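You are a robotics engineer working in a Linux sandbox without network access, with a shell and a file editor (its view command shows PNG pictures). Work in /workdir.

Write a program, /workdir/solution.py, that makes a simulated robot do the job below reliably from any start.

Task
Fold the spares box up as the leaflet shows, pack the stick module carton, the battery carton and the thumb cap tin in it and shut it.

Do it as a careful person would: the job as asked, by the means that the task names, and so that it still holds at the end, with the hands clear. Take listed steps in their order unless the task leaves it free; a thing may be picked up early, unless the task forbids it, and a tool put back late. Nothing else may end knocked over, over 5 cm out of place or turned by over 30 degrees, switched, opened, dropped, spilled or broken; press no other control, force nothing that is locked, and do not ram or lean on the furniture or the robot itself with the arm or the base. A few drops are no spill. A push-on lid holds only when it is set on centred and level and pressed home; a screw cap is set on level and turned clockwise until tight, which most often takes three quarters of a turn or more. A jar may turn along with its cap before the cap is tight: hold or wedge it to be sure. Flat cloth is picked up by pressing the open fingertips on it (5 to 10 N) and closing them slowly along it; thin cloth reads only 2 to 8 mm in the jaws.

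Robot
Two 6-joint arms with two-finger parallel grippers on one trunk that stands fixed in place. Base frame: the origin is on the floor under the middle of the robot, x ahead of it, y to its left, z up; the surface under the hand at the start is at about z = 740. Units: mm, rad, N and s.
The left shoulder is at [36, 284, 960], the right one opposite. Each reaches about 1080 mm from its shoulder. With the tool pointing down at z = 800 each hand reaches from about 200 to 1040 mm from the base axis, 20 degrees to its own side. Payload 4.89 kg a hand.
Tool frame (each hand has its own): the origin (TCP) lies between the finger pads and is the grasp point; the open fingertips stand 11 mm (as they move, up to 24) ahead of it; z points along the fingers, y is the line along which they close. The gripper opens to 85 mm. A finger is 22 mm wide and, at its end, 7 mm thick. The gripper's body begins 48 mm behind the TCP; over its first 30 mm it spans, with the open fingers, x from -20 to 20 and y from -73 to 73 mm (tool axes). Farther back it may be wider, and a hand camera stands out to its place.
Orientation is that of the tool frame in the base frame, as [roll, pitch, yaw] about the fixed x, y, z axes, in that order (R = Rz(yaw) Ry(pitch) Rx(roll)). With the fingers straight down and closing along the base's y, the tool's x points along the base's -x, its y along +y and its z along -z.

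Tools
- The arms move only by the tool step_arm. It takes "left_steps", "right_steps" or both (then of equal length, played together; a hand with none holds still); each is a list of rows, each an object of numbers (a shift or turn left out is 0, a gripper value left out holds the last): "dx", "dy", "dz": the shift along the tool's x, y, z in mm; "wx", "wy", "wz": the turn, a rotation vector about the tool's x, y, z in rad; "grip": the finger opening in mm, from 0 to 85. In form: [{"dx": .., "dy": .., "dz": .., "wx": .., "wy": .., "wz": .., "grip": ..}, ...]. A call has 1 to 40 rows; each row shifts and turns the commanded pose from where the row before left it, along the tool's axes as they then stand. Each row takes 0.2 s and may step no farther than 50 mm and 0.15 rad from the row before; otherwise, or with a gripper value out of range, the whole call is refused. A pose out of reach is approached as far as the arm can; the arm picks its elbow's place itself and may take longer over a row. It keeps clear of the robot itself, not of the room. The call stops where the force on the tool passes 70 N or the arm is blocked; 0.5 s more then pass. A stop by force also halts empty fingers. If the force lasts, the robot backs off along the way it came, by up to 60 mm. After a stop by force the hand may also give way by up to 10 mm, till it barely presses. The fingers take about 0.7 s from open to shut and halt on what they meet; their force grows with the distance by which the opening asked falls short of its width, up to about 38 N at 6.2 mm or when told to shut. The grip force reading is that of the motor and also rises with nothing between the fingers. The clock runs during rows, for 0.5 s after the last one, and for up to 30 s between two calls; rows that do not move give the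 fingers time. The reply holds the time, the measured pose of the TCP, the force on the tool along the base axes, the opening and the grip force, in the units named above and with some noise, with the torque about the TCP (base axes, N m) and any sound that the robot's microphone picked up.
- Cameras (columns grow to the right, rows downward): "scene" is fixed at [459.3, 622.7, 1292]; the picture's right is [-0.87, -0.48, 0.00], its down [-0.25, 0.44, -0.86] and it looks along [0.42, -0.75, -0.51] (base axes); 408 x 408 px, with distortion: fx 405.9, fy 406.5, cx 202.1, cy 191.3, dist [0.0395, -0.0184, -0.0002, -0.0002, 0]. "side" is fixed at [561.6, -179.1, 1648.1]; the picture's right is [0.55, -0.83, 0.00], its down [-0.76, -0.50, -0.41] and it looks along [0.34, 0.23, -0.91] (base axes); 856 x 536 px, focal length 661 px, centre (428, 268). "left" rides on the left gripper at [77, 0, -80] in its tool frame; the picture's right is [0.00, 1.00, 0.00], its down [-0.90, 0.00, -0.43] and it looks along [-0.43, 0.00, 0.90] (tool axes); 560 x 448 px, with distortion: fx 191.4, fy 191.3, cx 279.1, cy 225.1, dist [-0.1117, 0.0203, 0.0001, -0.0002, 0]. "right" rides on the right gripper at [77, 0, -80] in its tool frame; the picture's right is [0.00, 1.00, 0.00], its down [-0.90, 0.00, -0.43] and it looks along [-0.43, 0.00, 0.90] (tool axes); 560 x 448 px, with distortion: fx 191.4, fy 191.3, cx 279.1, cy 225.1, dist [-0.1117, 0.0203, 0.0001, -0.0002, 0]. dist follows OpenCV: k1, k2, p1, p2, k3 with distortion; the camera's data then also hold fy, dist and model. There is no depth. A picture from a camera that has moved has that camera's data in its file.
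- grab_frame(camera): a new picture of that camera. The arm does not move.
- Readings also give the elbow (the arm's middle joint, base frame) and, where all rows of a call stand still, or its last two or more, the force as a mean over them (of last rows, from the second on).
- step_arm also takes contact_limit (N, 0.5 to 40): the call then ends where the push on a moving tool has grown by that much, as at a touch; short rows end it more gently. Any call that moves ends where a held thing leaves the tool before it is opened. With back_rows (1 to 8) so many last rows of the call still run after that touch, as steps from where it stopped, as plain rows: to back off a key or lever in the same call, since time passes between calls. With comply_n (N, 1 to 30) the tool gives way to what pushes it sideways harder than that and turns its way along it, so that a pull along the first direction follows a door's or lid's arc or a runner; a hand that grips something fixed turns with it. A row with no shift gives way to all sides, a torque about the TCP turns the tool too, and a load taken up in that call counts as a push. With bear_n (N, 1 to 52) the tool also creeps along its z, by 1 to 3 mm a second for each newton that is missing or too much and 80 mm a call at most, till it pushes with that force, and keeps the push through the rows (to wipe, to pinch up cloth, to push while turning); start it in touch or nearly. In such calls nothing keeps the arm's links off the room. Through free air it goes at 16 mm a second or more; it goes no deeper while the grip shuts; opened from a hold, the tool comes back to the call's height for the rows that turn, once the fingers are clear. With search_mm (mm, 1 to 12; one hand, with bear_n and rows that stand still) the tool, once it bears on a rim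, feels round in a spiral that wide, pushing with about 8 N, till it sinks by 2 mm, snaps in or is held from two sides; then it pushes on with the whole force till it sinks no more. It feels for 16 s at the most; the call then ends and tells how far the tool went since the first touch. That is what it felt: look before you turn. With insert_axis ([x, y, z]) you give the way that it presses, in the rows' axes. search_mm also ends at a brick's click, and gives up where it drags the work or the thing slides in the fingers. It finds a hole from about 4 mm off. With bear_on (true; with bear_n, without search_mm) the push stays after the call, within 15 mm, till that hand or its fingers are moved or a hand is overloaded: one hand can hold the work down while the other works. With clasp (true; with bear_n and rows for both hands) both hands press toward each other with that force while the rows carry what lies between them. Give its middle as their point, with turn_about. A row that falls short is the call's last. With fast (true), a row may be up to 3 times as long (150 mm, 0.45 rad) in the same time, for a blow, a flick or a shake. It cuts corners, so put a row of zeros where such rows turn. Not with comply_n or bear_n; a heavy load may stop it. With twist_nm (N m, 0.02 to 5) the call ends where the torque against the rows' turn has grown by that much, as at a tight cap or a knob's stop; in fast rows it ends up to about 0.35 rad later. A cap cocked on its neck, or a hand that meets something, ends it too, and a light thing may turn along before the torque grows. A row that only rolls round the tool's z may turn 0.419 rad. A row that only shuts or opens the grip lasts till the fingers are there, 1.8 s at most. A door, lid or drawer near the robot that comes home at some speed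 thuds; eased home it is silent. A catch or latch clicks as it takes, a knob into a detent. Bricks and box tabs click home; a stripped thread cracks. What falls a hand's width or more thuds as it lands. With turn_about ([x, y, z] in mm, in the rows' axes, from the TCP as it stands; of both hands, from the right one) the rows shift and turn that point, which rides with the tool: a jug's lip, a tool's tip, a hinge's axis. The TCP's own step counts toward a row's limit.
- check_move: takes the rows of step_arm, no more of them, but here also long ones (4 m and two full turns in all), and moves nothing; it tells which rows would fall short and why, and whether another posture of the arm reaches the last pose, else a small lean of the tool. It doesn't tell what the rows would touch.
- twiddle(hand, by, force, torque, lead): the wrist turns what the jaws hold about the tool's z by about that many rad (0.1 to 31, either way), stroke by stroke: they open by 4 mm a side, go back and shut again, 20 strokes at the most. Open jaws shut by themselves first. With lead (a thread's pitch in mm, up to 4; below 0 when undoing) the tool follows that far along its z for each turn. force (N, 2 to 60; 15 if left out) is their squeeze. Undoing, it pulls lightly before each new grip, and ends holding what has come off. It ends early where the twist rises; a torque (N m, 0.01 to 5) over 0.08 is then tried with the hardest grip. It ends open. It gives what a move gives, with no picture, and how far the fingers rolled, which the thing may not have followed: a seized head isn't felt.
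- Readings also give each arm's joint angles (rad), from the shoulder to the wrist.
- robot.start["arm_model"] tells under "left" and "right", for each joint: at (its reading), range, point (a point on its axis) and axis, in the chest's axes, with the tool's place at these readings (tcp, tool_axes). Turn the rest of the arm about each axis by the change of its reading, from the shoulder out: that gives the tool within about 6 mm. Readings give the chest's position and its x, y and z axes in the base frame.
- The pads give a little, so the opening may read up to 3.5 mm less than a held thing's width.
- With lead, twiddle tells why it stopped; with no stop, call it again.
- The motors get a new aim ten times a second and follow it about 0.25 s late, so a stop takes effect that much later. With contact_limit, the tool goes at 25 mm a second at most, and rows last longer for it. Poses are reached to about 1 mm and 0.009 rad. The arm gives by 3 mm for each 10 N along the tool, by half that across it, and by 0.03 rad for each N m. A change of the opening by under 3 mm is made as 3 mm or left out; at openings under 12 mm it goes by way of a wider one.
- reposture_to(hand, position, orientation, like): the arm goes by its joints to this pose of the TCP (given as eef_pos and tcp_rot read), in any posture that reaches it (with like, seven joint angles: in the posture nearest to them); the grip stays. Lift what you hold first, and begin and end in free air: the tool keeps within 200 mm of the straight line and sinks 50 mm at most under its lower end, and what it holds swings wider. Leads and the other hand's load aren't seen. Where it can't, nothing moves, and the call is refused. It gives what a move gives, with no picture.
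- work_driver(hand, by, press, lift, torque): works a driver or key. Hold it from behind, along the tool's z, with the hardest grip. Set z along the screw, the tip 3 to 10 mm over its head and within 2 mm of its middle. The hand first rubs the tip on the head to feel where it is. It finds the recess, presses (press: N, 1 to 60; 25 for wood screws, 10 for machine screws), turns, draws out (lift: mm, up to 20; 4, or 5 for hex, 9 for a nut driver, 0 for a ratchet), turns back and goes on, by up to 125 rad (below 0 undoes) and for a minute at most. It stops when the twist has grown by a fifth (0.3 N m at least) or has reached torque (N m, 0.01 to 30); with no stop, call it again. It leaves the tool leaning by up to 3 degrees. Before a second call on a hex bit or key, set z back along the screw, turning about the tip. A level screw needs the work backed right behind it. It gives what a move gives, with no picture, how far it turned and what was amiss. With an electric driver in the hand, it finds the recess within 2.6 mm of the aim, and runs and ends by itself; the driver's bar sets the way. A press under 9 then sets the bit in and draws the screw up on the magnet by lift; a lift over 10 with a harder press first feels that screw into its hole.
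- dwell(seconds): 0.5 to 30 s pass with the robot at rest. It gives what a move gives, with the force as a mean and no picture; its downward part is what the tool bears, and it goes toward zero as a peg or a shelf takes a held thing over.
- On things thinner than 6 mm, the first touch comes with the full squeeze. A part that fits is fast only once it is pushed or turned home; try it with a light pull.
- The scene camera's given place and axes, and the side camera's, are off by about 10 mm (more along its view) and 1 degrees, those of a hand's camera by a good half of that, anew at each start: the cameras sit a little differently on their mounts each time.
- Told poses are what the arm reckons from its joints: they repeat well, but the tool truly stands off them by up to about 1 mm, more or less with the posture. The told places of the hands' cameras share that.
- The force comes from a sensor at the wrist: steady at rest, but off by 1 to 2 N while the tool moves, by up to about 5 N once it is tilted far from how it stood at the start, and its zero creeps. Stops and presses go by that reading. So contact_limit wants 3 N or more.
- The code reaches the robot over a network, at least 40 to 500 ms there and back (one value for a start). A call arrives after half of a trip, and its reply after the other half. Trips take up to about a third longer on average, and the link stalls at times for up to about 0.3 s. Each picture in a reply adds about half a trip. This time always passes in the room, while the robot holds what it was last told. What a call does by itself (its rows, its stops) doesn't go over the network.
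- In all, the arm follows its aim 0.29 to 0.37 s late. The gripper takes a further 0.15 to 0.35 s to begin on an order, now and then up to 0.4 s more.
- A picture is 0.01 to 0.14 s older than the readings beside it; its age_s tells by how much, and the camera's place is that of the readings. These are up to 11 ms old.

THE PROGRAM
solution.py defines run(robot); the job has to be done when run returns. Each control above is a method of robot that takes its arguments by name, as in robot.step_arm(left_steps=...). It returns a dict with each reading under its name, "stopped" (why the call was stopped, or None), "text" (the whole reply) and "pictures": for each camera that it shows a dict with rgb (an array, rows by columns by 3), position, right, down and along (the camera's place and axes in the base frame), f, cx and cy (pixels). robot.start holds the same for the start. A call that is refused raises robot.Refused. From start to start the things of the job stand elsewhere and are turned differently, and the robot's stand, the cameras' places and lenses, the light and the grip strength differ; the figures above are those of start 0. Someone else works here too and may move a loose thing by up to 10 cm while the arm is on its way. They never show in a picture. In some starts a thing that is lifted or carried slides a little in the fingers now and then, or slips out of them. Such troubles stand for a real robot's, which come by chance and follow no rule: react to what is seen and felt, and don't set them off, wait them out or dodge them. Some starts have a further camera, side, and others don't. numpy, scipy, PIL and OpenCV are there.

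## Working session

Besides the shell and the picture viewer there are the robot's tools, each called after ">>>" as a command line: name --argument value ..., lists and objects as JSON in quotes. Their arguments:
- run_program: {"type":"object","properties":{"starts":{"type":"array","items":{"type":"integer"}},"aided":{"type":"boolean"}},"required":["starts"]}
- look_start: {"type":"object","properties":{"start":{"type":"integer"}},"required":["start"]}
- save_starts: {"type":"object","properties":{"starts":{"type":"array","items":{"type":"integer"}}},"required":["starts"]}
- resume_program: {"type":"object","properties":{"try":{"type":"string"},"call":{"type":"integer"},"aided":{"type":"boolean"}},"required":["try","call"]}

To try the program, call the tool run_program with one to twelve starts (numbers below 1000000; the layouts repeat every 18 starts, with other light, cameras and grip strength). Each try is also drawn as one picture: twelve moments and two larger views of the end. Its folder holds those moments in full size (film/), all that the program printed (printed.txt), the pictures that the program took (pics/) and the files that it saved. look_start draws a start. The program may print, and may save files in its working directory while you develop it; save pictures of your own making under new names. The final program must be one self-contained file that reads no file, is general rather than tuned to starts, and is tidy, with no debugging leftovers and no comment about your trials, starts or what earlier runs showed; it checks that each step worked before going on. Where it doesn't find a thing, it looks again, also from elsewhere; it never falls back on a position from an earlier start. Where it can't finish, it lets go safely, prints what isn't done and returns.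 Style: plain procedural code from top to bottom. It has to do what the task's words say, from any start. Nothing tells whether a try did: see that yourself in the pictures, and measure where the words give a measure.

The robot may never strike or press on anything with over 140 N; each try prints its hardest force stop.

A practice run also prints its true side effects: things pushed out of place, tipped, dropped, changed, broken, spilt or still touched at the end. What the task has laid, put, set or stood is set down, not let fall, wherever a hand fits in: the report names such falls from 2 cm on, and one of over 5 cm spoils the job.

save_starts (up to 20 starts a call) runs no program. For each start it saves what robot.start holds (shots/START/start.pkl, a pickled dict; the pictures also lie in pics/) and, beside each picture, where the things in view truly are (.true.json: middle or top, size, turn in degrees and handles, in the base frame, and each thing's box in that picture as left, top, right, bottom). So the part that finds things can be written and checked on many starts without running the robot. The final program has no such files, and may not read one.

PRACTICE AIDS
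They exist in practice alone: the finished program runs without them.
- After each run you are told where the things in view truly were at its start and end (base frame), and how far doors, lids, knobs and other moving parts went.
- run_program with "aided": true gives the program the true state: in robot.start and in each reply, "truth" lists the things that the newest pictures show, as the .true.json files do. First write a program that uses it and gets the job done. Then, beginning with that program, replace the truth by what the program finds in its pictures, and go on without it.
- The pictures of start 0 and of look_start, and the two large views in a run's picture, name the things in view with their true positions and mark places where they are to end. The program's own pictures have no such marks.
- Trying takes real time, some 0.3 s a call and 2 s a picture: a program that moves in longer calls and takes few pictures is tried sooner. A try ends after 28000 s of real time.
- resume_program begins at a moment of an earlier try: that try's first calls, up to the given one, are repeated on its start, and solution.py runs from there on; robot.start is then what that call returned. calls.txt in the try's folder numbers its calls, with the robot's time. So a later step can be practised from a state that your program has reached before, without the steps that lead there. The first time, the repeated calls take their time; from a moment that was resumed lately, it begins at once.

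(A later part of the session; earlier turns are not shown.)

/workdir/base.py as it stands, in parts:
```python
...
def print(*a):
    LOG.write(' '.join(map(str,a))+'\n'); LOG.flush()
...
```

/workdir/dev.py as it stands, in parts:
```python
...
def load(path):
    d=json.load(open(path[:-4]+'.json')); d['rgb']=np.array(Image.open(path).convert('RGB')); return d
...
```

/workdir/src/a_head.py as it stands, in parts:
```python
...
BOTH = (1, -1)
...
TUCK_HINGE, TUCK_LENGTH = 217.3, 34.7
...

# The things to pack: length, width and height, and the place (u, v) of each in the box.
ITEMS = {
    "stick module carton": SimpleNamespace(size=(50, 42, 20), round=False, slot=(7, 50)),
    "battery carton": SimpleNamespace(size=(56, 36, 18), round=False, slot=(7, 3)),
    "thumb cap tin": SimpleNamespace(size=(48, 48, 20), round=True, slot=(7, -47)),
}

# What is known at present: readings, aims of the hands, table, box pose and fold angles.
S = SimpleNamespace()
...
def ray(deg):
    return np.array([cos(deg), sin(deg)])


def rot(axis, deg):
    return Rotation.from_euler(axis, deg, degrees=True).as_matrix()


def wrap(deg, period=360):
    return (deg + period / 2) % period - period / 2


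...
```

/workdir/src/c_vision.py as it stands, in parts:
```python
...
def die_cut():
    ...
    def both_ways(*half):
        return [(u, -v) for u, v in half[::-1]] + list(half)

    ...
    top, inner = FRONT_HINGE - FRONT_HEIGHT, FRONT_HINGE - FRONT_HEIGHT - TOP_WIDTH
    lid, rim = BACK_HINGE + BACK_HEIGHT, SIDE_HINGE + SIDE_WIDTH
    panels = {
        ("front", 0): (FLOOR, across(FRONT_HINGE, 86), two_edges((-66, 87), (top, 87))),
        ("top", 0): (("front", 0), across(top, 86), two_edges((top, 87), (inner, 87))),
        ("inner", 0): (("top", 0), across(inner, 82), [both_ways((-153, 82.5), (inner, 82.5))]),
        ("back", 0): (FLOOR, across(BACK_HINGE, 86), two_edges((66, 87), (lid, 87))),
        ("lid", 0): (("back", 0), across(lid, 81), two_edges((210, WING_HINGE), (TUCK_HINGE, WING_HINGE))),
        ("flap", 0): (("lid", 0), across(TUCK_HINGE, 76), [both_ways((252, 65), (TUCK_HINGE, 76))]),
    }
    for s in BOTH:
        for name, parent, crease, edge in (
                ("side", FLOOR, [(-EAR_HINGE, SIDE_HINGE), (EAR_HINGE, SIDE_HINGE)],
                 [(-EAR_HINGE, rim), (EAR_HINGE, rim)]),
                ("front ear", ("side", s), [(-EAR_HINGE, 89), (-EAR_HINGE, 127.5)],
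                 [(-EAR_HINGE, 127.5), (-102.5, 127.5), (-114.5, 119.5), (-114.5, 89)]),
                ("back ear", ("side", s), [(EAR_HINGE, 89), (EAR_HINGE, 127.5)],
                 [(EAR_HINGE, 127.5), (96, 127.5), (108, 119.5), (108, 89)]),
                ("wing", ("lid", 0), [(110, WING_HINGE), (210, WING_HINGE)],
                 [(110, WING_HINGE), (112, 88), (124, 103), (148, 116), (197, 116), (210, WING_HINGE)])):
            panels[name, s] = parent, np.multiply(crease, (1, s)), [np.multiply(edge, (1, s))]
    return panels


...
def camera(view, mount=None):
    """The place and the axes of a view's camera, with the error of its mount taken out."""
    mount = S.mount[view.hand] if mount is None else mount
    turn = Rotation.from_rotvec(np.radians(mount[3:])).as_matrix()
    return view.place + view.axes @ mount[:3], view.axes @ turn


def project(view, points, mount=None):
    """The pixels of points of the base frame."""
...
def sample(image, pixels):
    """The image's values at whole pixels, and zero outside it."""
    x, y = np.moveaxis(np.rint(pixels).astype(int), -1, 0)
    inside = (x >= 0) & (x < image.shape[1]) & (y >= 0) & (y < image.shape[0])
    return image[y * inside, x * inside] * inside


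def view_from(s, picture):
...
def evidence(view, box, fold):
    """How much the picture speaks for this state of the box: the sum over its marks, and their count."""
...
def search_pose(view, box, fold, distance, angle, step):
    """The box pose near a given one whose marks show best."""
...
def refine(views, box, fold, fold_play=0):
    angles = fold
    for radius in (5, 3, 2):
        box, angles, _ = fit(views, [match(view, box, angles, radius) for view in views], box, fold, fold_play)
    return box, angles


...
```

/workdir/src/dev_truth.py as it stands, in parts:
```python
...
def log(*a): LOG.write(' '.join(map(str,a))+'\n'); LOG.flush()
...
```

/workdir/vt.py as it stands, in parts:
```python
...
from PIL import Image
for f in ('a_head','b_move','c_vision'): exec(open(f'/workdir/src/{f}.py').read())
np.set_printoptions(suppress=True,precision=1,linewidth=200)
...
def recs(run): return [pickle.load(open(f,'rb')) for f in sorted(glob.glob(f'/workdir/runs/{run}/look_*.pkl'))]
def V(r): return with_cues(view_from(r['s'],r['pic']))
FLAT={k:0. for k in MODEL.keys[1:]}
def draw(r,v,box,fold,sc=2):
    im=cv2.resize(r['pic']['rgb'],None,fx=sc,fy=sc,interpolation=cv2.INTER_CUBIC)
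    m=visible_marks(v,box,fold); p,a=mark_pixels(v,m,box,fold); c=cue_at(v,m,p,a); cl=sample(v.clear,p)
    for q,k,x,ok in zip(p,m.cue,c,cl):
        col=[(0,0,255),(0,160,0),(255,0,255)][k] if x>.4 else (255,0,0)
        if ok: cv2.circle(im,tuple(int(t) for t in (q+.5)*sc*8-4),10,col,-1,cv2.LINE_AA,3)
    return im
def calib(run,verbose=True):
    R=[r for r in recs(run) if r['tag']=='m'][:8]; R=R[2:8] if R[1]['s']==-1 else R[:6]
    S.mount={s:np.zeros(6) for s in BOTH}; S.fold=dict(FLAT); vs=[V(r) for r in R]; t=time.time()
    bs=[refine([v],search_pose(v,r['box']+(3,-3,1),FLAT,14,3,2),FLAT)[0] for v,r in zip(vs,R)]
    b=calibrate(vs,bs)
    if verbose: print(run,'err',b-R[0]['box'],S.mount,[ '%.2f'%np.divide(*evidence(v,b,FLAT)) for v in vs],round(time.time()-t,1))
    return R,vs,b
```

View /workdir/v/a.png

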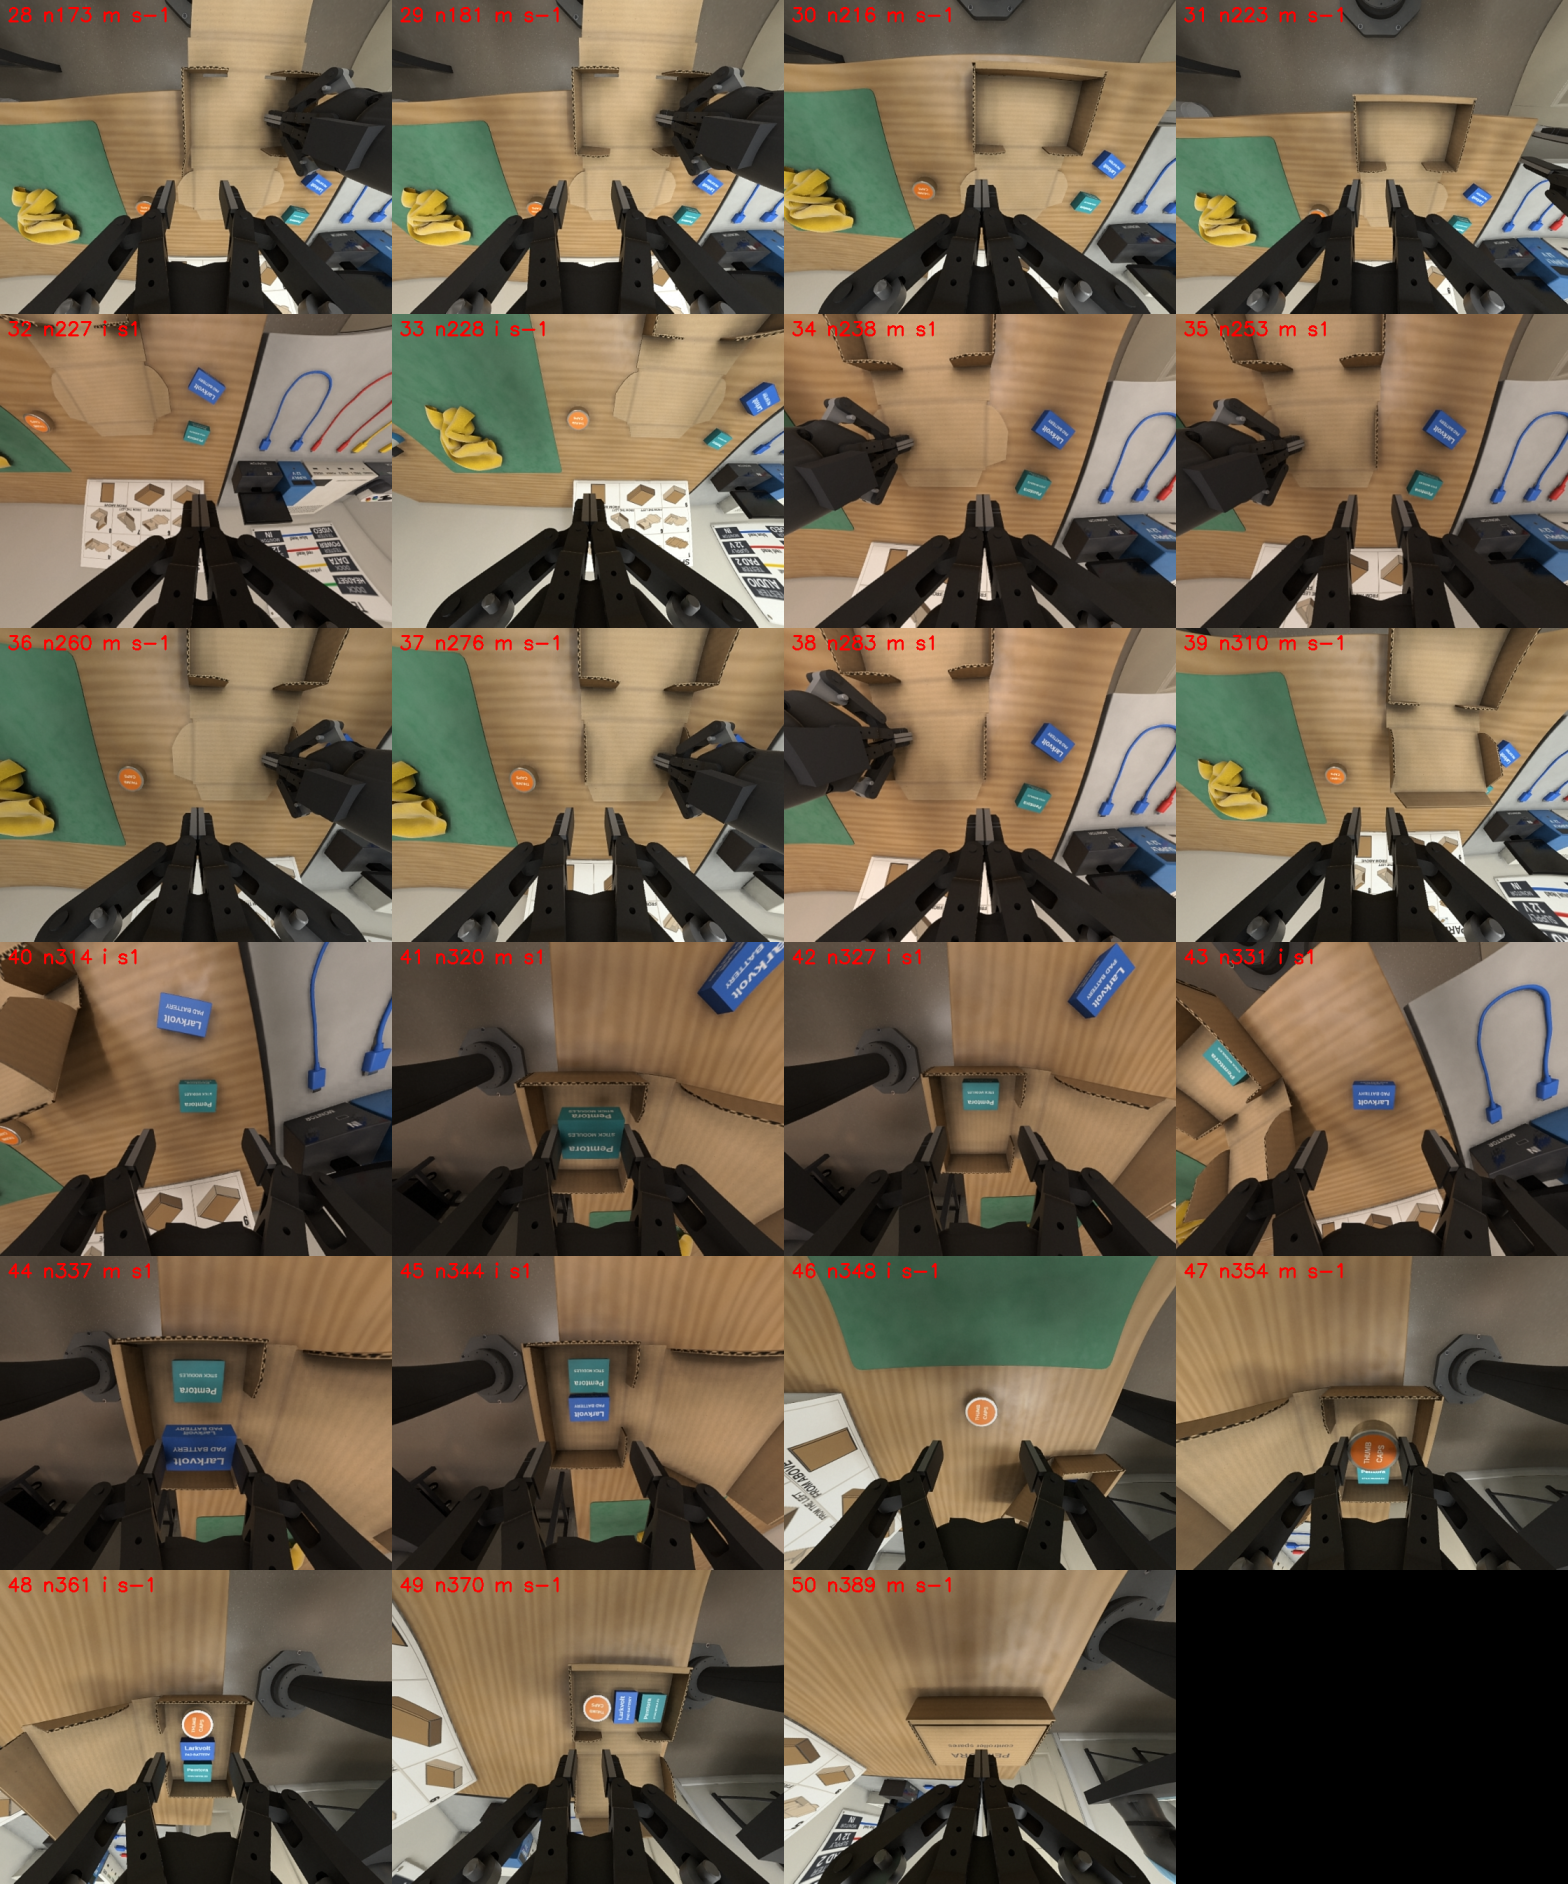

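```bash
cd /workdir && python3 - <<'E'
p='src/c_vision.py'; t=open(p).read()
t=t.replace("(-102.5, 127.5), (-114.5, 119.5), (-114.5, 89)]","(-94, 127.5), (-114.5, 118), (-114.5, 89)]")
t=t.replace("(96, 127.5), (108, 119.5), (108, 89)]","(90, 127.5), (108, 118), (108, 89)]")
t=t.replace("both_ways((252, 65), (TUCK_HINGE, 76))","both_ways((252, 66), (TUCK_HINGE, 77.5))")
open(p,'w').write(t)
E
cat > t.py <<'E'
exec(open('vt.py').read())
run=sys.argv[1]; calib(run); R=recs(run)
ims=[]
for i in map(int,sys.argv[2].split(',')):
    r=R[i]; v=V(r); f={**FLAT,**r['allfold']}
    im=draw(r,v,r['box'],f,sc=2); e=evidence(v,r['box'],f)
    im=im[:620,200:920].copy()
    cv2.putText(im,f"{i} {e[0]:.0f}/{e[1]}",(10,30),0,.9,(255,0,0),2); ims.append(im)
while len(ims)%2: ims.append(ims[0]*0)
Image.fromarray(np.vstack([np.hstack(ims[i:i+2]) for i in range(0,len(ims),2)])).save('v/a.png')
E
python3 t.py 051_start14 21,26,31,35,39,50
```

```text
051_start14 err [-0.2  0.   0.2] {1: array([-4.6, -1.9, 10.7,  0.3,  0.6,  0.4]), -1: array([-0.6, -1.2, -2.1,  0.5, -0.3, -0.2])} ['0.34', '0.36', '0.36', '0.35', '0.34', '0.36'] 3.3
```

View /workdir/v/a.png

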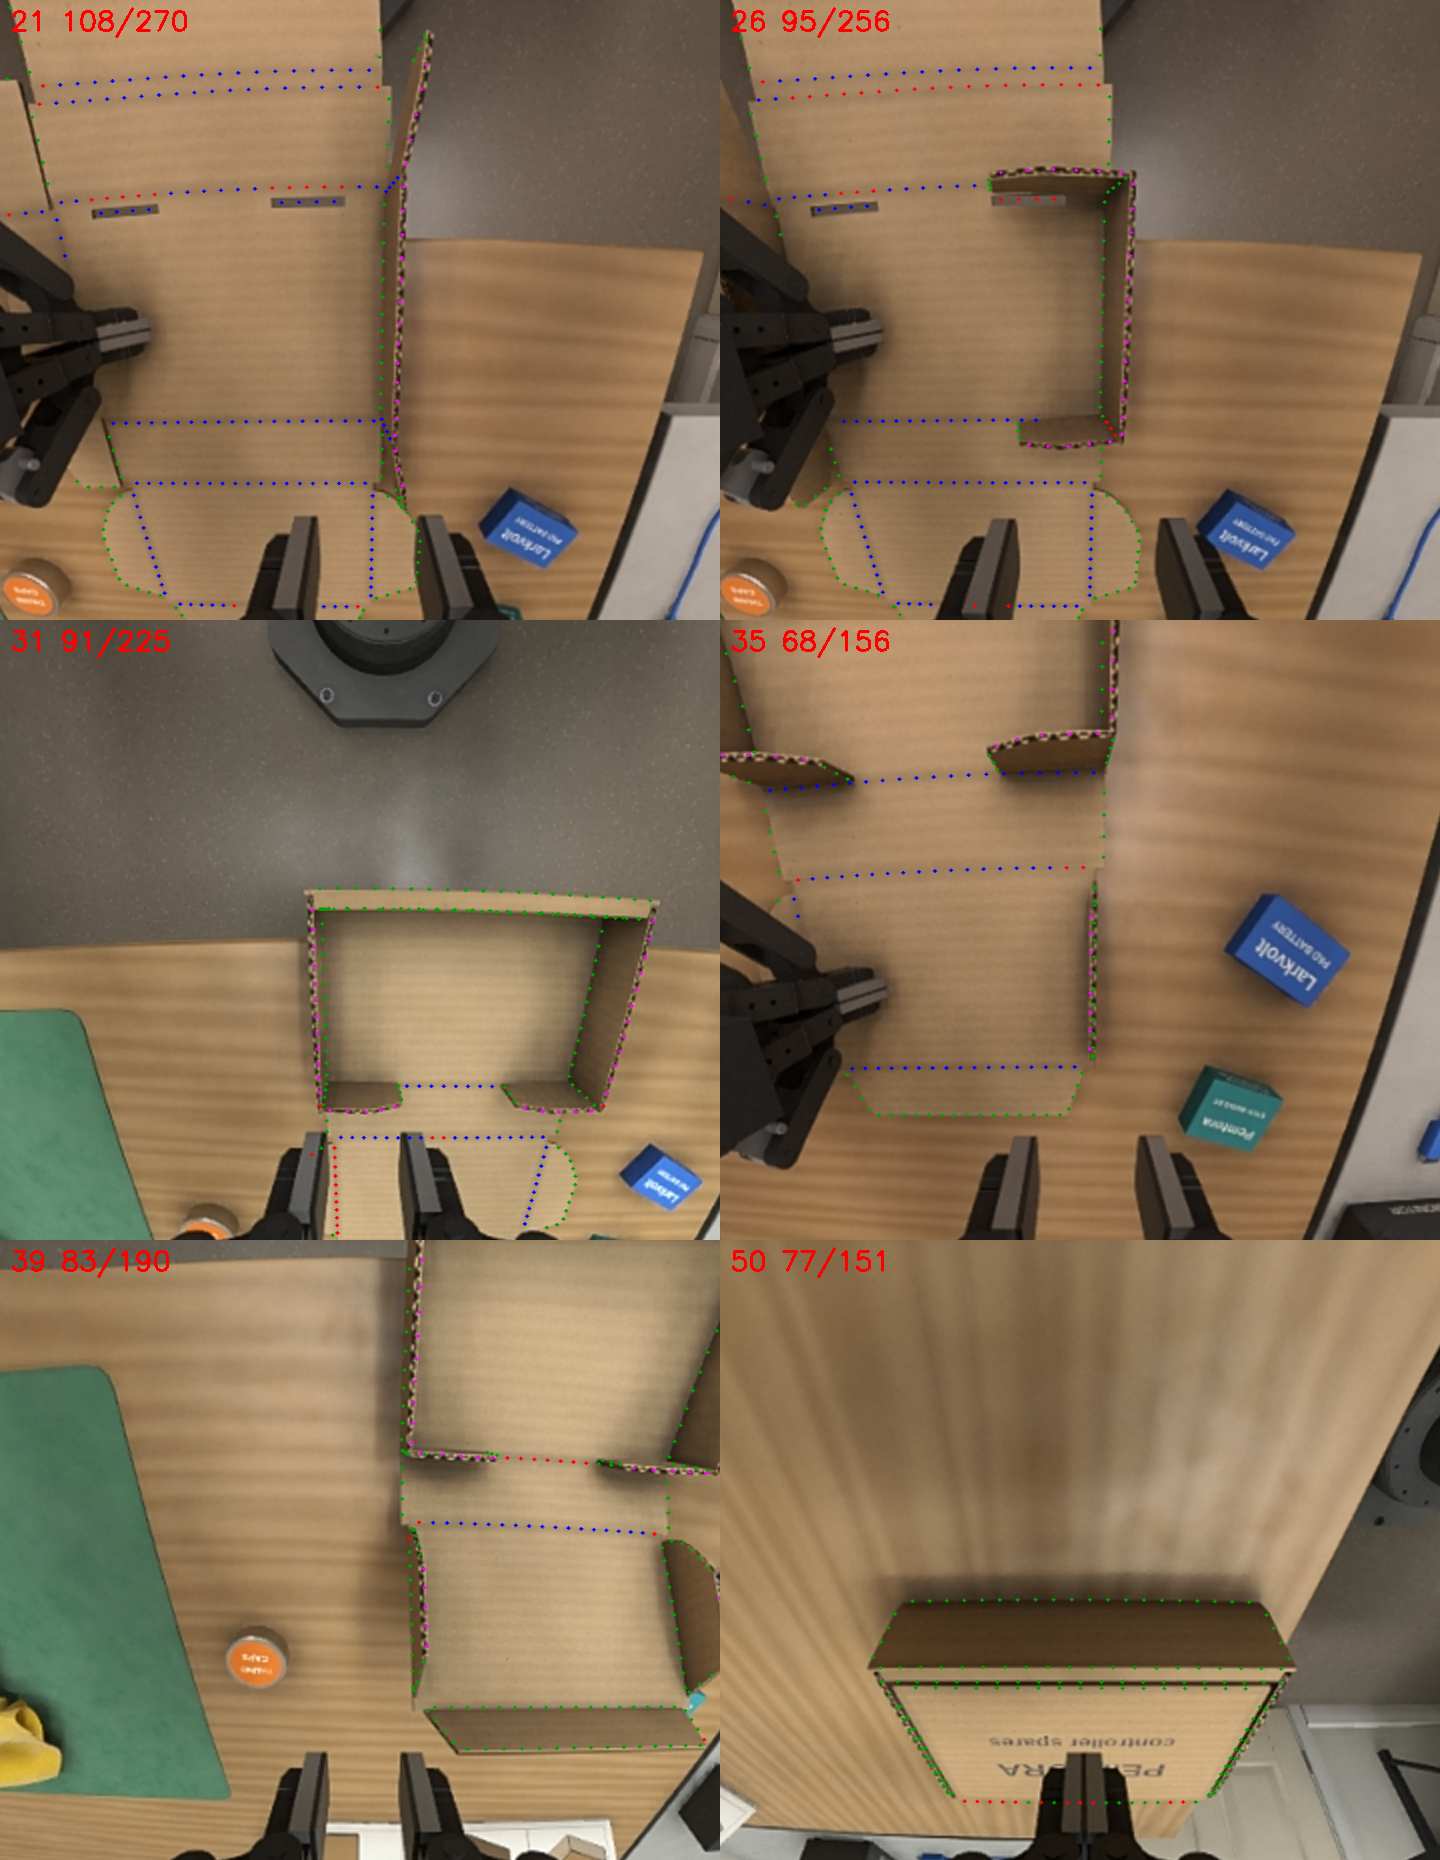

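```bash
cd /workdir && cat > t.py <<'E'
exec(open('vt.py').read())
def scan(view,box,fold,key,angles):
    sc=np.array([evidence(view,box,{**fold,key:a})[0] for a in angles]); return angles[sc.argmax()],sc
for run in sys.argv[1:]:
    calib(run); R=recs(run)
    for i,r in enumerate(R):
        if r['tag']!='m' or i<8: continue
        v=V(r); f={**FLAT,**r['allfold']}; s=r['s']; t=time.time()
        b=search_pose(v,r['box']+(4,-5,1.5),f,10,3,2); b,f2=refine([v],b,f,3); e=evidence(v,b,f2); t1=time.time()-t
        o=f"{i} n{r['n']} err {(b-r['box']).round(1)} ev {e[0]/e[1]:.2f}/{e[1]} {t1:.1f}s"
        big={k[0][:7]+str(k[1]):round(f2[k]-f[k]) for k in f if abs(f2[k]-f[k])>2.5}
        o+=f" {big} |"
        for key in [('side',s),('front ear',s),('back ear',s),('wing',s),('flap',0),('back',0)]:
            A=np.arange(-30 if 'ear' in key[0] else 0,121,3.); a,sc=scan(v,b,f2,key,A); far=np.abs(A-f[key])>12
            if key[0] in('side','front ear','back ear') and f['front',0]>30: continue
            if key[0] in('wing','flap','back') and f['front',0]<30: continue
            o+=f" {key[0][:7]} {f[key]:.0f}>{a:.0f}({sc[~far].max()-sc[far].max():.1f})"
        print(o)
E
python3 t.py 051_start14 051_start11
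```

```text
051_start14 err [-0.2  0.   0.2] {1: array([-4.6, -1.9, 10.7,  0.3,  0.6,  0.4]), -1: array([-0.6, -1.2, -2.1,  0.5, -0.3, -0.2])} ['0.34', '0.36', '0.36', '0.35', '0.34', '0.36'] 3.5
8 n23 err [ 0.1  0.7 -0.1] ev 0.39/305 0.3s {} | side -0>0(2.5) front e 0>3(2.6) back ea 0>-3(2.6)
9 n24 err [-0.5 -0.3  0.1] ev 0.37/306 0.3s {} | side -0>0(1.7) front e 0>-3(2.0) back ea 0>0(1.6)
10 n29 err [-0.1  0.7 -0.1] ev 0.39/303 0.3s {} | side -0>9(0.9) front e 0>0(1.3) back ea 0>3(2.4)
11 n30 err [-0.7 -0.1  0. ] ev 0.36/294 0.3s {} | side 0>0(2.3) front e 0>-9(1.1) back ea 0>0(1.8)
20 n96 err [-0.1 -0.2  0. ] ev 0.39/268 0.3s {} | side 0>3(3.3) front e 0>0(3.9) back ea 0>0(2.4)
21 n111 err [-0.2 -0.2 -0. ] ev 0.40/270 0.3s {} | side 85>84(24.6) front e -12>-12(6.0) back ea -12>-12(4.4)
22 n118 err [-0.4 -0.7  0.3] ev 0.37/260 0.3s {} | side 0>6(1.1) front e 0>-3(2.7) back ea 0>0(1.5)
23 n135 err [-0.4 -0.9  0. ] ev 0.39/271 0.3s {} | side 85>84(24.9) front e -12>-12(5.1) back ea -12>-12(6.2)
24 n142 err [-0.3 -0.2  0. ] ev 0.40/260 0.3s {} | side 85>84(23.9) front e -12>-12(5.8) back ea -12>-12(5.0)
25 n150 err [ 0.  -0.   0.2] ev 0.39/262 0.4s {} | side 81>81(16.4) front e 90>90(2.4) back ea -12>-9(3.9)
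26 n158 err [0.2 0.2 0.1] ev 0.38/256 0.3s {} | side 80>78(13.8) front e 90>90(2.5) back ea 88>-9(-0.1)
27 n165 err [-0.2 -0.8  0.4] ev 0.36/249 0.4s {'side1': 5, 'back ea1': -3} | side 85>84(25.5) front e -12>-12(5.1) back ea -12>-12(5.6)
28 n173 err [-0.2 -0.5  0. ] ev 0.37/258 0.4s {'side1': 4, 'back ea1': -3} | side 81>81(16.0) front e 91>99(0.5) back ea -12>-9(4.9)
29 n181 err [-0.2 -0.4  0. ] ev 0.37/253 0.4s {'side1': 4, 'back ea1': -3} | side 79>78(13.4) front e 90>90(0.1) back ea 88>84(1.1)
30 n216 err [-0.5 -0.9 -0. ] ev 0.42/237 0.3s {} | wing 0>3(0.6) flap -0>0(0.5) back -0>0(24.1)
31 n223 err [-0.9 -1.   0.3] ev 0.41/227 0.4s {} | wing 0>66(-3.7) flap -0>0(1.5) back -0>0(11.5)
34 n238 err [-0.2  0.3  0.1] ev 0.41/156 0.3s {'back ea-1': -3} | wing 0>0(0.1) flap 0>0(5.8) back -0>0(33.8)
35 n253 err [-0.4  1.1 -0. ] ev 0.43/154 0.3s {} | wing 94>93(7.9) flap 0>0(5.6) back -0>0(31.4)
36 n260 err [-1.  -0.9 -0. ] ev 0.40/163 0.3s {} | wing 1>9(0.0) flap 0>3(3.4) back -0>0(36.2)
37 n276 err [-0.6 -1.   0.1] ev 0.40/163 0.3s {'back ea-1': -3} | wing 95>90(7.2) flap 0>3(3.9) back -0>0(30.8)
38 n283 err [-0.4  0.3  0.1] ev 0.43/149 0.3s {'back ea1': -3} | wing 93>93(7.7) flap 0>6(4.7) back -0>0(28.9)
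39 n310 err [ 0.8 -1.4  0.3] ev 0.45/191 0.4s {'flap0': -5, 'wing1': -3} | wing 91>93(7.6) flap 48>81(-2.7) back 33>33(34.8)
41 n320 err [-0.4  0.5 -0.3] ev 0.50/138 0.4s {'back ea-1': -4} | wing 93>96(5.0) flap 48>15(-0.2) back 33>36(12.3)
44 n337 err [ 0.1  2.5 -0. ] ev 0.44/146 0.3s {'side1': 3, 'wing1': 4} | wing 93>90(0.7) flap 48>81(-0.6) back 33>33(4.5)
47 n354 err [-0.7 -0.4  0.6] ev 0.49/155 0.3s {'side1': 3} | wing 91>93(5.8) flap 48>117(-0.5) back 33>33(22.1)
49 n370 err [ 0.7 -0.4  0.2] ev 0.41/192 0.4s {'lid0': -4, 'wing1': -4} | wing 91>93(0.8) flap 48>105(-1.8) back 33>33(12.4)
50 n389 err [-1.2 -0.1  0.3] ev 0.52/151 0.3s {'side-1': 4} | wing 91>45(-5.7) flap 86>36(-6.9) back 87>87(10.3)
051_start11 err [-0.8 -0.  -0. ] {1: array([ 4.1, -0.1,  6. ,  0.2, -0. , -0.1]), -1: array([-1. , -1.4,  4.5,  0. , -0.1,  0.2])} ['0.31', '0.28', '0.29', '0.32', '0.30', '0.30'] 3.1
8 n23 err [-1.   0.   0.1] ev 0.34/309 0.3s {} | side -0>3(1.1) front e 1>3(2.0) back ea 1>3(2.5)
9 n24 err [-0.8  0.   0.1] ev 0.35/295 0.3s {} | side 0>3(2.1) front e 0>-3(2.4) back ea 1>0(2.2)
10 n29 err [-1.   0.2 -0.1] ev 0.35/289 0.3s {} | side -0>6(3.6) front e 1>-6(1.9) back ea 1>0(2.6)
11 n30 err [-0.8  0.2 -0.1] ev 0.37/296 0.4s {} | side -0>3(1.6) front e 0>-6(2.6) back ea 1>0(1.6)
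20 n89 err [-0.7  0.6 -0.2] ev 0.37/275 0.3s {} | side 0>0(1.3) front e 1>3(2.4) back ea 1>0(1.5)
21 n106 err [-1.  -0.3 -0. ] ev 0.37/269 0.3s {} | side 84>81(21.3) front e -11>-12(4.9) back ea -11>-6(3.7)
22 n113 err [-0.9 -0.2  0. ] ev 0.36/260 0.3s {} | side 0>6(1.5) front e 0>-3(3.2) back ea 1>0(1.6)
23 n129 err [-0.9 -0.2 -0. ] ev 0.37/277 0.3s {'side1': -3} | side 84>84(23.5) front e -11>-12(4.9) back ea -11>-12(6.1)
24 n136 err [-1.2  0.2 -0. ] ev 0.36/250 0.3s {'side-1': -3} | side 84>81(21.0) front e -11>-12(5.5) back ea -11>-9(4.6)
25 n144 err [-1.   0.2 -0.1] ev 0.37/260 0.4s {'side-1': -4} | side 80>78(15.6) front e 90>90(0.0) back ea -11>-9(4.2)
26 n152 err [-0.9  0.3  0. ] ev 0.36/256 0.4s {'side-1': -4} | side 80>78(13.8) front e 90>-3(-0.1) back ea 88>-9(-0.1)
27 n159 err [-0.7  0.   0.1] ev 0.34/250 0.3s {'side1': 5, 'back ea1': -3} | side 84>84(24.1) front e -11>-9(4.8) back ea -11>-12(4.8)
28 n167 err [-0.6  0.1  0.1] ev 0.35/255 0.3s {'side1': 4, 'back ea1': -3} | side 80>78(16.7) front e 90>-6(-0.1) back ea -11>-9(4.4)
29 n175 err [-0.6 -0.2  0.2] ev 0.35/252 0.3s {'side1': 5} | side 80>78(14.1) front e 90>-6(-0.1) back ea 88>-9(-0.1)
30 n203 err [-0.9 -0.5  0.1] ev 0.37/294 0.3s {'back ea1': -3} | wing 0>3(0.7) flap -0>3(4.3) back 0>0(26.6)
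31 n210 err [-1.7 -0.3  0.1] ev 0.36/272 0.3s {'front0': 3} | wing 0>57(-5.0) flap -0>3(1.2) back -0>0(14.9)
32 n214 err [-0.7 -0.4  0.3] ev 0.37/242 0.3s {'back ea1': -3} | wing 0>24(-1.0) flap -0>0(1.3) back 0>0(24.8)
33 n232 err [-0.7 -0.3  0.1] ev 0.37/298 0.3s {} | wing 0>3(0.5) flap -0>3(4.8) back 0>0(31.5)
34 n239 err [-0.1  0.1  0. ] ev 0.35/271 0.3s {'inner0': 3} | wing 0>66(-6.2) flap -0>0(1.4) back -0>0(7.8)
35 n243 err [-0.7 -0.2  0. ] ev 0.37/246 0.3s {'back ea1': -3} | wing 0>24(-0.5) flap -0>0(1.9) back 0>0(24.2)
36 n261 err [-0.6 -0.7 -0.1] ev 0.38/296 0.2s {} | wing 0>3(0.7) flap -0>3(3.6) back -0>0(31.3)
37 n268 err [ 0.1 -0.   0.1] ev 0.35/273 0.3s {} | wing 0>69(-7.1) flap -0>0(0.9) back -0>0(11.4)
```

```bash
cd /workdir && cat > t.py <<'E'
exec(open('vt.py').read())
for run in sys.argv[1:]:
    calib(run,False); R=recs(run)
    for i,r in enumerate(R):
        if r['tag']!='i': continue
        v=view_from(r['s'],r['pic']); L=cv2.GaussianBlur(v.light,(0,0),.7)
        br=L[...,2]-L[...,0]; gr=L[...,1]-L[...,0]; lit=L.mean(2)>3.6
        warm=lit&(br<np.percentile(br[lit],85)-.25); ref=np.median(br[warm]),np.median(gr[warm])
        o=f"{run[4:]} {i} s{r['s']} ref {ref[0]:.2f} {ref[1]:.2f} |"
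        for n,t in r['T'].items():
            c=np.array(t['centre']); h=ITEMS[n].size[2]
            g=np.array([(a,b,0) for a in np.linspace(-.4,.4,9) for b in np.linspace(-.4,.4,9) if np.hypot(a,b)<.4])*ITEMS[n].size@rot('z',t['yaw']).T+c+(0,0,h/2)
            p=project(v,g); 
            if not sample(np.ones_like(br),p).all(): continue
            a,b=sample(br,p)-ref[0],sample(gr,p)-ref[1]
            k=np.argsort(-np.abs(a))[:len(a)//2]
            o+=f" {n[:4]} {np.median(a[k]):.2f} {np.median(b[k]):.2f} L{np.median(sample(L.mean(2),p)):.1f}"
        print(o)
E
python3 t.py 051_start14 051_start11 051_start3 | awk 'NR%2==0'; python3 - <<'E'
import pickle
r=pickle.load(open('/workdir/runs/051_start14/look_0034.pkl','rb')); print(r['T'])
E
grep -n "pick\|>" runs/051_start14/log.txt | head -20 | cut -c1-220
```

```text
start14 13 s-1 ref -0.41 -0.14 | stic 1.22 0.92 L4.9 batt 1.23 0.54 L5.1 thum -0.52 -0.24 L5.1
start14 15 s1 ref -0.54 -0.24 | stic 1.13 0.83 L5.0 batt 1.53 0.69 L4.8 thum -0.22 -0.15 L5.1
start14 17 s-1 ref -0.51 -0.19 | thum -1.01 -0.40 L4.9
start14 19 s-1 ref -0.39 -0.14 | stic 1.13 0.85 L5.0 thum -1.05 -0.43 L4.8
start14 33 s-1 ref -0.43 -0.16 | stic 1.24 0.94 L4.9 batt 1.52 0.71 L4.9 thum -0.70 -0.31 L5.0
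start14 42 s1 ref -0.59 -0.25 | stic 1.20 0.85 L4.7 batt 1.57 0.70 L4.7 thum 0.34 0.12 L3.6
start14 45 s1 ref -0.58 -0.25 | stic 1.19 0.85 L4.6 batt 1.44 0.62 L4.8 thum 0.36 0.13 L3.6
start14 48 s-1 ref -0.53 -0.19 | stic 1.25 0.88 L5.0 batt 1.40 0.60 L5.1 thum -0.50 -0.28 L5.0
start11 13 s-1 ref -0.47 -0.18 | stic 1.14 0.84 L4.9 batt 1.09 0.45 L5.2 thum -0.68 -0.30 L5.0
start11 15 s1 ref -0.44 -0.17 | stic 1.25 0.96 L4.7 batt 0.37 0.13 L3.5
start11 17 s1 ref -0.44 -0.18 | stic 1.23 0.94 L4.7 batt 0.76 0.30 L3.9
start11 19 s1 ref -0.45 -0.17 | stic 1.10 0.80 L5.0 batt 1.45 0.65 L4.9 thum -0.47 -0.25 L4.9
start3 13 s-1 ref -0.49 -0.20 | stic 1.15 0.85 L5.1 batt 1.12 0.47 L5.2 thum -0.89 -0.37 L5.0
start3 15 s1 ref -0.40 -0.14 | stic 1.13 0.83 L4.9 batt 1.43 0.63 L4.9 thum -0.55 -0.30 L4.8
start3 29 s-1 ref -0.53 -0.22 | stic 1.19 0.87 L5.1 thum -0.86 -0.37 L5.0
start3 38 s1 ref -0.50 -0.18 | stic 1.15 0.80 L4.9 batt 1.51 0.64 L4.9 thum 0.41 0.15 L3.7
start3 41 s1 ref -0.48 -0.18 | stic 1.13 0.79 L4.8 batt 1.35 0.56 L5.0 thum 0.36 0.14 L3.8
start3 44 s-1 ref -0.61 -0.26 | stic 1.26 0.88 L5.0 batt 1.39 0.58 L5.1 thum -0.63 -0.35 L5.0
{'stick module carton': {'name': 'stick module carton', 'centre': [880.0, 191.0, 750.0], 'size': [50.0, 42.0, 20.0], 'yaw': -109.0, 'tilt': 0, 'foot_top_z': [740.0, 760.0]}, 'battery carton': {'name': 'battery carton', 'centre': [1019.0, 151.0, 749.0], 'size': [56.0, 36.0, 18.0], 'yaw': -121.0, 'tilt': 0, 'foot_top_z': [740.0, 758.0]}, 'thumb cap tin': {'name': 'thumb cap tin', 'centre': [1021.0, -101.0, 750.0], 'size': [48.0, 48.0, 20.0], 'yaw': -91.0, 'tilt': 0, 'foot_top_z': [740.0, 760.0]}}
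13:[49] pick['battery carton']->namespace(hand=1,axes=array([[-0.783423 t=96 box=[637.0,20.3,-0.5]/0  |l [372,141,53] F[-1,-2,-3] w56.0 |r [164,-228,238] F[0,1,0] w0.0
14:[54] set_down[0]->True t=109 box=[637.3,20.5,-0.9]/0  |l [110,207,80] F[0,-1,-3] w67.8 |r [164,-227,238] F[0,1,0] w0.0
15:[81] pick['thumb cap tin']->namespace(hand=-1,axes=array([[-0.87809 t=147 box=[637.3,20.5,-0.9]/0  |l [110,232,110] F[0,-1,-3] w76.2 |r [355,-70,53] F[0,1,-1] w47.7
16:[86] set_down[0]->True t=159 box=[637.3,20.5,-0.9]/0  |l [110,232,110] F[0,-1,-3] w76.2 |r [165,-198,79] F[0,1,-1] w60.5
18:[104] lift_flap[1]->(np.float64(0.5762234960059871),np.floa t=196 box=[637.2,19.8,-0.8]/0 Ls=17 |l [0,94,38] F[0,-1,0] w84.8 |r [4,-57,28] F[0,-4,36] w0.0
21:[128] lift_flap[-1]->(np.float64(-0.2250531606087165),np.flo t=254 box=[636.4,21.2,-1.0]/0 Ls=85 Rs=18 Lfe=-12 Lbe=-12 |l [5,56,28] F[-1,3,36] w0.0 |r [0,-93,38] F[0,0,0] w85.1
31:   [199] > stopped in row 40 (left hand): the held thing left the tool; the commanded pose is now the measured one
32:[201] pinch_front[1]->True t=482 box=[636.4,20.8,-1.0]/0 Ls=89 Rs=92 Lfe=90 Rfe=90 Lbe=88 Rbe=88 fw=90 wt=68 iw=112 |l [-57,45,38] F[5,-1,8] w9.3 |r [19,-48,15] F[-6,-1,52] w83.2
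33:   [202] > stopped in row 3 (right hand): the held thing left the tool; the commanded pose is now the measured one
35:   [209] > heard: click, click
36:[214] press_tabs_home[-1]->True t=515 box=[684.2,20.6,-0.6]/0 Ls=90 Rs=91 Lfe=90 Rfe=90 Lbe=88 Rbe=88 fw=89 wt=95 iw=85 |l [-58,160,110] F[1,-1,1] w30.1 |r [-62,-160,110] F[0,1,0] w0.0
42:[246] lift_flap[1]->(np.float64(2.7006435885773428),np.floa t=579 box=[634.8,19.7,0.0]/0 Ls=90 Rs=91 Rfe=90 Lbe=88 Rbe=88 iw=86 Lw=14 |l [172,83,38] F[0,-1,0] w85.1 |r [163,-50,28] F[0,-1,35] w0.0
45:[269] lift_flap[-1]->(np.float64(1.9230433184869966),np.floa t=636 box=[633.8,19.7,0.0]/0 Ls=90 Rs=91 Lfe=90 Lbe=88 Rbe=88 iw=86 Lw=94 Rw=16 |l [165,52,29] F[0,0,34] w0.0 |r [172,-82,37] F[0,1,0] w85.1
48:[292] lift_flap[1]->(np.float64(0.44105363199252423),np.flo t=694 box=[631.3,18.2,0.9]/0 Ls=90 Rs=91 Rfe=90 Lbe=88 Rbe=88 iw=86 Lw=93 Rw=95 tk=16 |l [216,30,39] F[1,-1,1] w84.8 |r [134,-45,28] F[-2,0,37] w0.0
51:[318] pick['stick module carton']->namespace(hand=1,axes=array([[-0.945800 t=761 box=[632.1,20.3,-0.0]/0 Ls=90 Rs=90 Lbe=88 Rbe=88 bw=33 lid=13 Lw=93 Rw=91 tk=48 |l [247,171,56] F[0,-1,0] w49.9 |r [138,-230,203] F[0,1
53:[325] set_down[7,50]->True t=779 box=[632.3,20.1,0.1]/0 Ls=90 Lfe=90 Rfe=90 Lbe=88 Rbe=88 fw=89 wt=93 iw=86 bw=33 lid=13 Lw=93 |l [6,50,94] F[1,-1,0] w62.1 |r [138,-230,202] F[0,1,-1] w24.0
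54:[335] pick['battery carton']->namespace(hand=1,axes=array([[-0.865290 t=798 box=[632.0,20.2,-0.0]/0 Ls=90 Lfe=90 Lbe=88 Rbe=88 bw=33 lid=13 Lw=93 Rw=91 tk=48 |l [148,188,54] F[0,-1,0] w56.0 |r [138,-230,202] F[0,1,-1]
56:[342] set_down[7,3]->True t=816 box=[632.2,20.2,-0.0]/0 Ls=90 Rs=90 Lfe=90 Rfe=90 Lbe=88 Rbe=88 fw=89 wt=93 iw=86 bw=33 lid=13 |l [6,3,92] F[1,0,0] w67.8 |r [138,-230,202] F[0,0,-1] w24.0
57:[352] pick['thumb cap tin']->namespace(hand=-1,axes=array([[-0.,-1. t=837 box=[632.1,20.3,-0.0]/0 Ls=90 Rs=90 Lfe=90 Lbe=88 Rbe=88 wt=93 bw=33 lid=13 Lw=93 Rw=91 tk=48 |l [8,230,122] F[0,-1,0] w67.8 |r [203,-192,57] F
59:[359] set_down[7,-47]->True t=854 box=[632.3,20.1,-0.1]/0 Rs=90 Lfe=90 Rfe=90 Lbe=88 Rbe=88 fw=89 wt=93 iw=86 bw=33 lid=13 Rw=91 |l [8,230,123] F[0,-1,0] w67.8 |r [6,-47,91] F[-1,0,-1] w60.5
```

```bash
cd /workdir && python3 - <<'E'
p='src/a_head.py'; t=open(p).read()
old=t[t.index("# The things to pack"):t.index("# What is known")]
new='''# The things to pack: length, width and height, the place (u, v) of each in the box, and
# its colour as a range of hues and a least saturation in the plane of log(B/R) and log(G/R).
ITEMS = {
    "stick module carton": SimpleNamespace(size=(50, 42, 20), round=False, slot=(7, 50), hue=(35, 56), vivid=0.4),
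    "battery carton": SimpleNamespace(size=(56, 36, 18), round=False, slot=(7, 3), hue=(12, 35), vivid=0.45),
    "thumb cap tin": SimpleNamespace(size=(48, 48, 20), round=True, slot=(7, -47), hue=(196, 212), vivid=1.0),
}
LABEL_RADIUS = 20

'''
open(p,'w').write(t.replace(old,new))
E
cat > src/c_items.py <<'E'
# ---------------------------------------------------------------- seeing the items

def on_plane(view, pixels, height):
    """The points at a height over the table that these pixels show."""
    place, axes = camera(view)
    flat = cv2.undistortPoints((np.reshape(pixels, (-1, 1, 2)) - view.centre) / view.focal, np.eye(3), np.array(view.dist))
    rays = np.c_[flat[:, 0], np.ones(len(flat))] @ axes.T
    return place + rays * (S.table + height - place[2]) / np.minimum(rays[:, 2:], -0.01)


def colour_patches(view, item):
    """The outlines of the patches that have an item's colour, with the wood and the card as the white balance."""
    light = cv2.GaussianBlur(view.light, (0, 0), 0.6)
    tint = light[..., [2, 1]] - light[..., :1]
    lit = light.max(2) > 3.9
    warm = lit & (tint[..., 0] < np.percentile(tint[lit, 0], 85) - 0.25)
    tint = tint - np.median(tint[warm], 0) - (0.5, 0.19)
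    hue = np.degrees(np.arctan2(tint[..., 1], tint[..., 0])) % 360
    mask = (hue > item.hue[0]) & (hue < item.hue[1]) & (np.linalg.norm(tint, axis=2) > item.vivid)
    if item.round:
        mask &= light[..., 0] > np.median(light[warm, 0]) - 0.25
    mask = cv2.morphologyEx(mask.astype(np.uint8), cv2.MORPH_CLOSE, np.ones((3, 3)))
    mask = cv2.morphologyEx(mask, cv2.MORPH_OPEN, np.ones((3, 3)))
    outlines = cv2.findContours(mask, cv2.RETR_EXTERNAL, cv2.CHAIN_APPROX_SIMPLE)[0]
    return [outline[:, 0].astype(float) for outline in outlines if cv2.contourArea(outline) > 30]


def fit_item(view, item, outline):
    """Lays a carton, or the tin's label, on an outline; returns its pose and how far it is off, in mm."""
    length, width, height = item.size
    if item.round:
        corners = np.array([np.r_[LABEL_RADIUS * ray(a), height] for a in range(0, 360, 15)])
    else:
        corners = np.array([(i * length / 2, j * width / 2, z) for i in BOTH for j in BOTH for z in (0, height)])
    directions = ray(np.arange(0, 360, 10))
    extent = (outline @ directions).max(0) + 0.5
    middle = on_plane(view, (outline.min(0) + outline.max(0)) / 2, corners[:, 2].mean())[0]
    pixel_size = np.linalg.norm(middle - view.place) / view.focal[0]

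    def misfit(pose):
        pixels = project(view, corners @ rot("z", pose[2]).T + np.r_[pose[:2], S.table])
        return (pixels @ directions).max(0) - extent

    best = min((least_squares(misfit, np.r_[middle[:2], yaw], loss="soft_l1", max_nfev=15)
                for yaw in ([0] if item.round else range(0, 180, 30))), key=lambda result: result.cost)
    return best.x, np.abs(best.fun).mean() * pixel_size
E
sed -i "s/for f in ('a_head','b_move','c_vision')/for f in ('a_head','b_move','c_vision','c_items')/" vt.py
cat > t.py <<'E'
exec(open('vt.py').read())
for run in sys.argv[1:]:
    calib(run,False); R=recs(run)
    for i,r in enumerate(R):
        if r['tag']!='i': continue
        v=view_from(r['s'],r['pic']); t0=time.time()
        o=f"{run[9:]} {i} |"
        for n,it in ITEMS.items():
            t=r['T'].get(n); 
            res=[(fit_item(v,it,c),len(c)) for c in colour_patches(v,it)]
            o+=f" {n[:2]}:"
            for (p,e),k in sorted(res,key=lambda x:x[0][1]):
                if t and np.linalg.norm(p[:2]-t['centre'][:2])<25: o+=f" *{(p[:2]-t['centre'][:2]).round(1)}{'' if it.round else '%.0fd'%wrap(p[2]-t['yaw'],180)} e{e:.1f}"
                elif e<5: o+=f" {p[:2].round()}e{e:.1f}"
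        print(o.replace('  ',' '),round(time.time()-t0,1))
E
python3 t.py 051_start14 051_start11 051_start3
```

```text
14 12 | st: *[2.5 0.6]-0d e2.6 ba: *[0.9 0.7]-2d e2.5 th: *[-1.1 2. ] e1.8 0.3
14 13 | st: *[-0.1 0.2]-4d e4.4 ba: *[-0.8 0.3]-4d e3.8 th: *[-2.9 4. ] e6.0 0.3
14 14 | st: *[ 8.8 -7.1]-12d e5.1 ba: *[ 1.6 -0.9]1d e1.0 th: 0.2
14 15 | st: *[ 3. -1.3]-88d e2.0 [ 978. -1190.]e4.6 ba: *[ 1.4 -0.9]-1d e1.3 th: 0.3
14 16 | st: ba: th: *[ 0.6 -0.8] e0.3 0.1
14 17 | st: ba: th: *[ 0.7 -0.5] e0.3 0.1
14 18 | st: ba: th: *[ 0.3 -0.6] e0.4 0.2
14 19 | st: *[3.2 5.9]-11d e4.0 ba: *[ 14.8 -14.4]6d e21.1 th: *[-0.3 -0.1] e0.2 0.3
14 32 | st: *[1.9 0.2]-1d e2.3 ba: *[1.2 0.6]1d e1.9 th: *[0.6 2. ] e1.1 0.3
14 33 | st: *[-1.  0.6]-2d e3.7 ba: *[-1.2 -0. ]-1d e3.5 th: *[-0.5 -0.4] e1.0 0.3
14 40 | st: *[ 0.4 -0.1]-0d e1.2 ba: *[0.3 0.4]-0d e1.1 th: *[3.7 7. ] e7.0 0.4
14 42 | st: *[-0.3 -1.2]-0d e1.4 ba: *[-0.6 0.2]-1d e1.6 th: 0.2
14 43 | st: *[ -2.9 -14.2]-83d e8.6 ba: *[-0.1 0.1]-0d e1.3 th: 0.4
14 45 | st: *[-0.2 -0.7]-0d e0.4 ba: *[-1.1 -0.4]1d e0.8 th: 0.1
14 46 | st: ba: th: *[0.6 0.6] e1.7 0.1
14 48 | st: *[-0.5 7.8]0d e2.1 ba: *[-1.1 5.6]0d e1.6 th: *[1.2 0.2] e4.7 *[ 0.4 24.5] e12.3 0.3
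11 12 | st: *[ 1. -0.6]0d e2.5 ba: *[ 0.5 -0.6]-0d e3.3 th: *[10.  8.5] e10.8 *[-2.5 -2.1] e12.3 0.3
11 13 | st: *[0.6 1.5]-85d e3.6 ba: *[-2.2 -0.4]-10d e3.4 th: *[-1.5 -0.2] e1.1 0.2
11 14 | st: *[0.3 1. ]0d e1.7 ba: th: 0.3
11 15 | st: *[0.9 0.5]0d e1.6 ba: th: 0.3
11 16 | st: *[0.7 0.5]0d e1.6 ba: *[10. 18.6]84d e10.3 th: 0.3
11 17 | st: *[0.9 0.5]0d e1.7 ba: *[ 13.7 -16.6]70d e13.2 th: 0.3
11 18 | st: *[23.9 0.6]-25d e15.9 ba: *[0.7 0.5]-1d e1.1 th: 0.2
11 19 | st: *[2.8 0.8]-87d e2.0 ba: *[1.2 1.1]-0d e1.4 th: 0.2
3 12 | st: *[2.5 0.4]-0d e2.5 ba: *[ 2.5 -0. ]1d e2.8 th: *[-2.7 3.1] e0.9 0.3
3 13 | st: *[4.5 5.8]-86d e3.3 ba: *[4.1 3.5]-10d e3.3 th: *[-1.  0.1] e0.4 0.3
3 14 | st: *[2. 0.7]-0d e1.1 ba: *[1.9 0.1]0d e1.5 th: 0.3
3 15 | st: *[ 3.9 -0.7]87d e2.5 ba: *[ 2.6 -0.3]0d e1.7 th: *[-5.4 5.1] e2.8 0.3
3 28 | st: *[2.5 0.5]-1d e2.5 ba: *[1. 1.8]0d e1.4 th: *[-3.4 3.6] e1.3 0.4
3 29 | st: *[4. 4.7]-86d e3.2 ba: th: *[-1.1 0.2] e0.6 0.2
3 36 | st: *[2. 0.3]-1d e1.6 ba: *[1.7 1.4]0d e1.5 th: 0.3
3 38 | st: *[ 0.2 -2. ]0d e1.4 ba: *[ 1.6 -0.2]-0d e1.6 th: 0.2
3 39 | st: *[ 1.3 -7.1]0d e5.5 ba: *[ 1.5 -0. ]-0d e1.4 th: 0.3
3 41 | st: *[ 1. -1.5]-1d e0.5 ba: *[-0.3 -0.7]0d e1.1 th: 0.2
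3 42 | st: ba: th: *[-0.2 1.2] e1.5 0.2
3 44 | st: *[ 0.2 10.9]0d e2.2 ba: *[-0.5 5.6]1d e1.2 th: *[-0.2 2.1] e1.3 0.2
```

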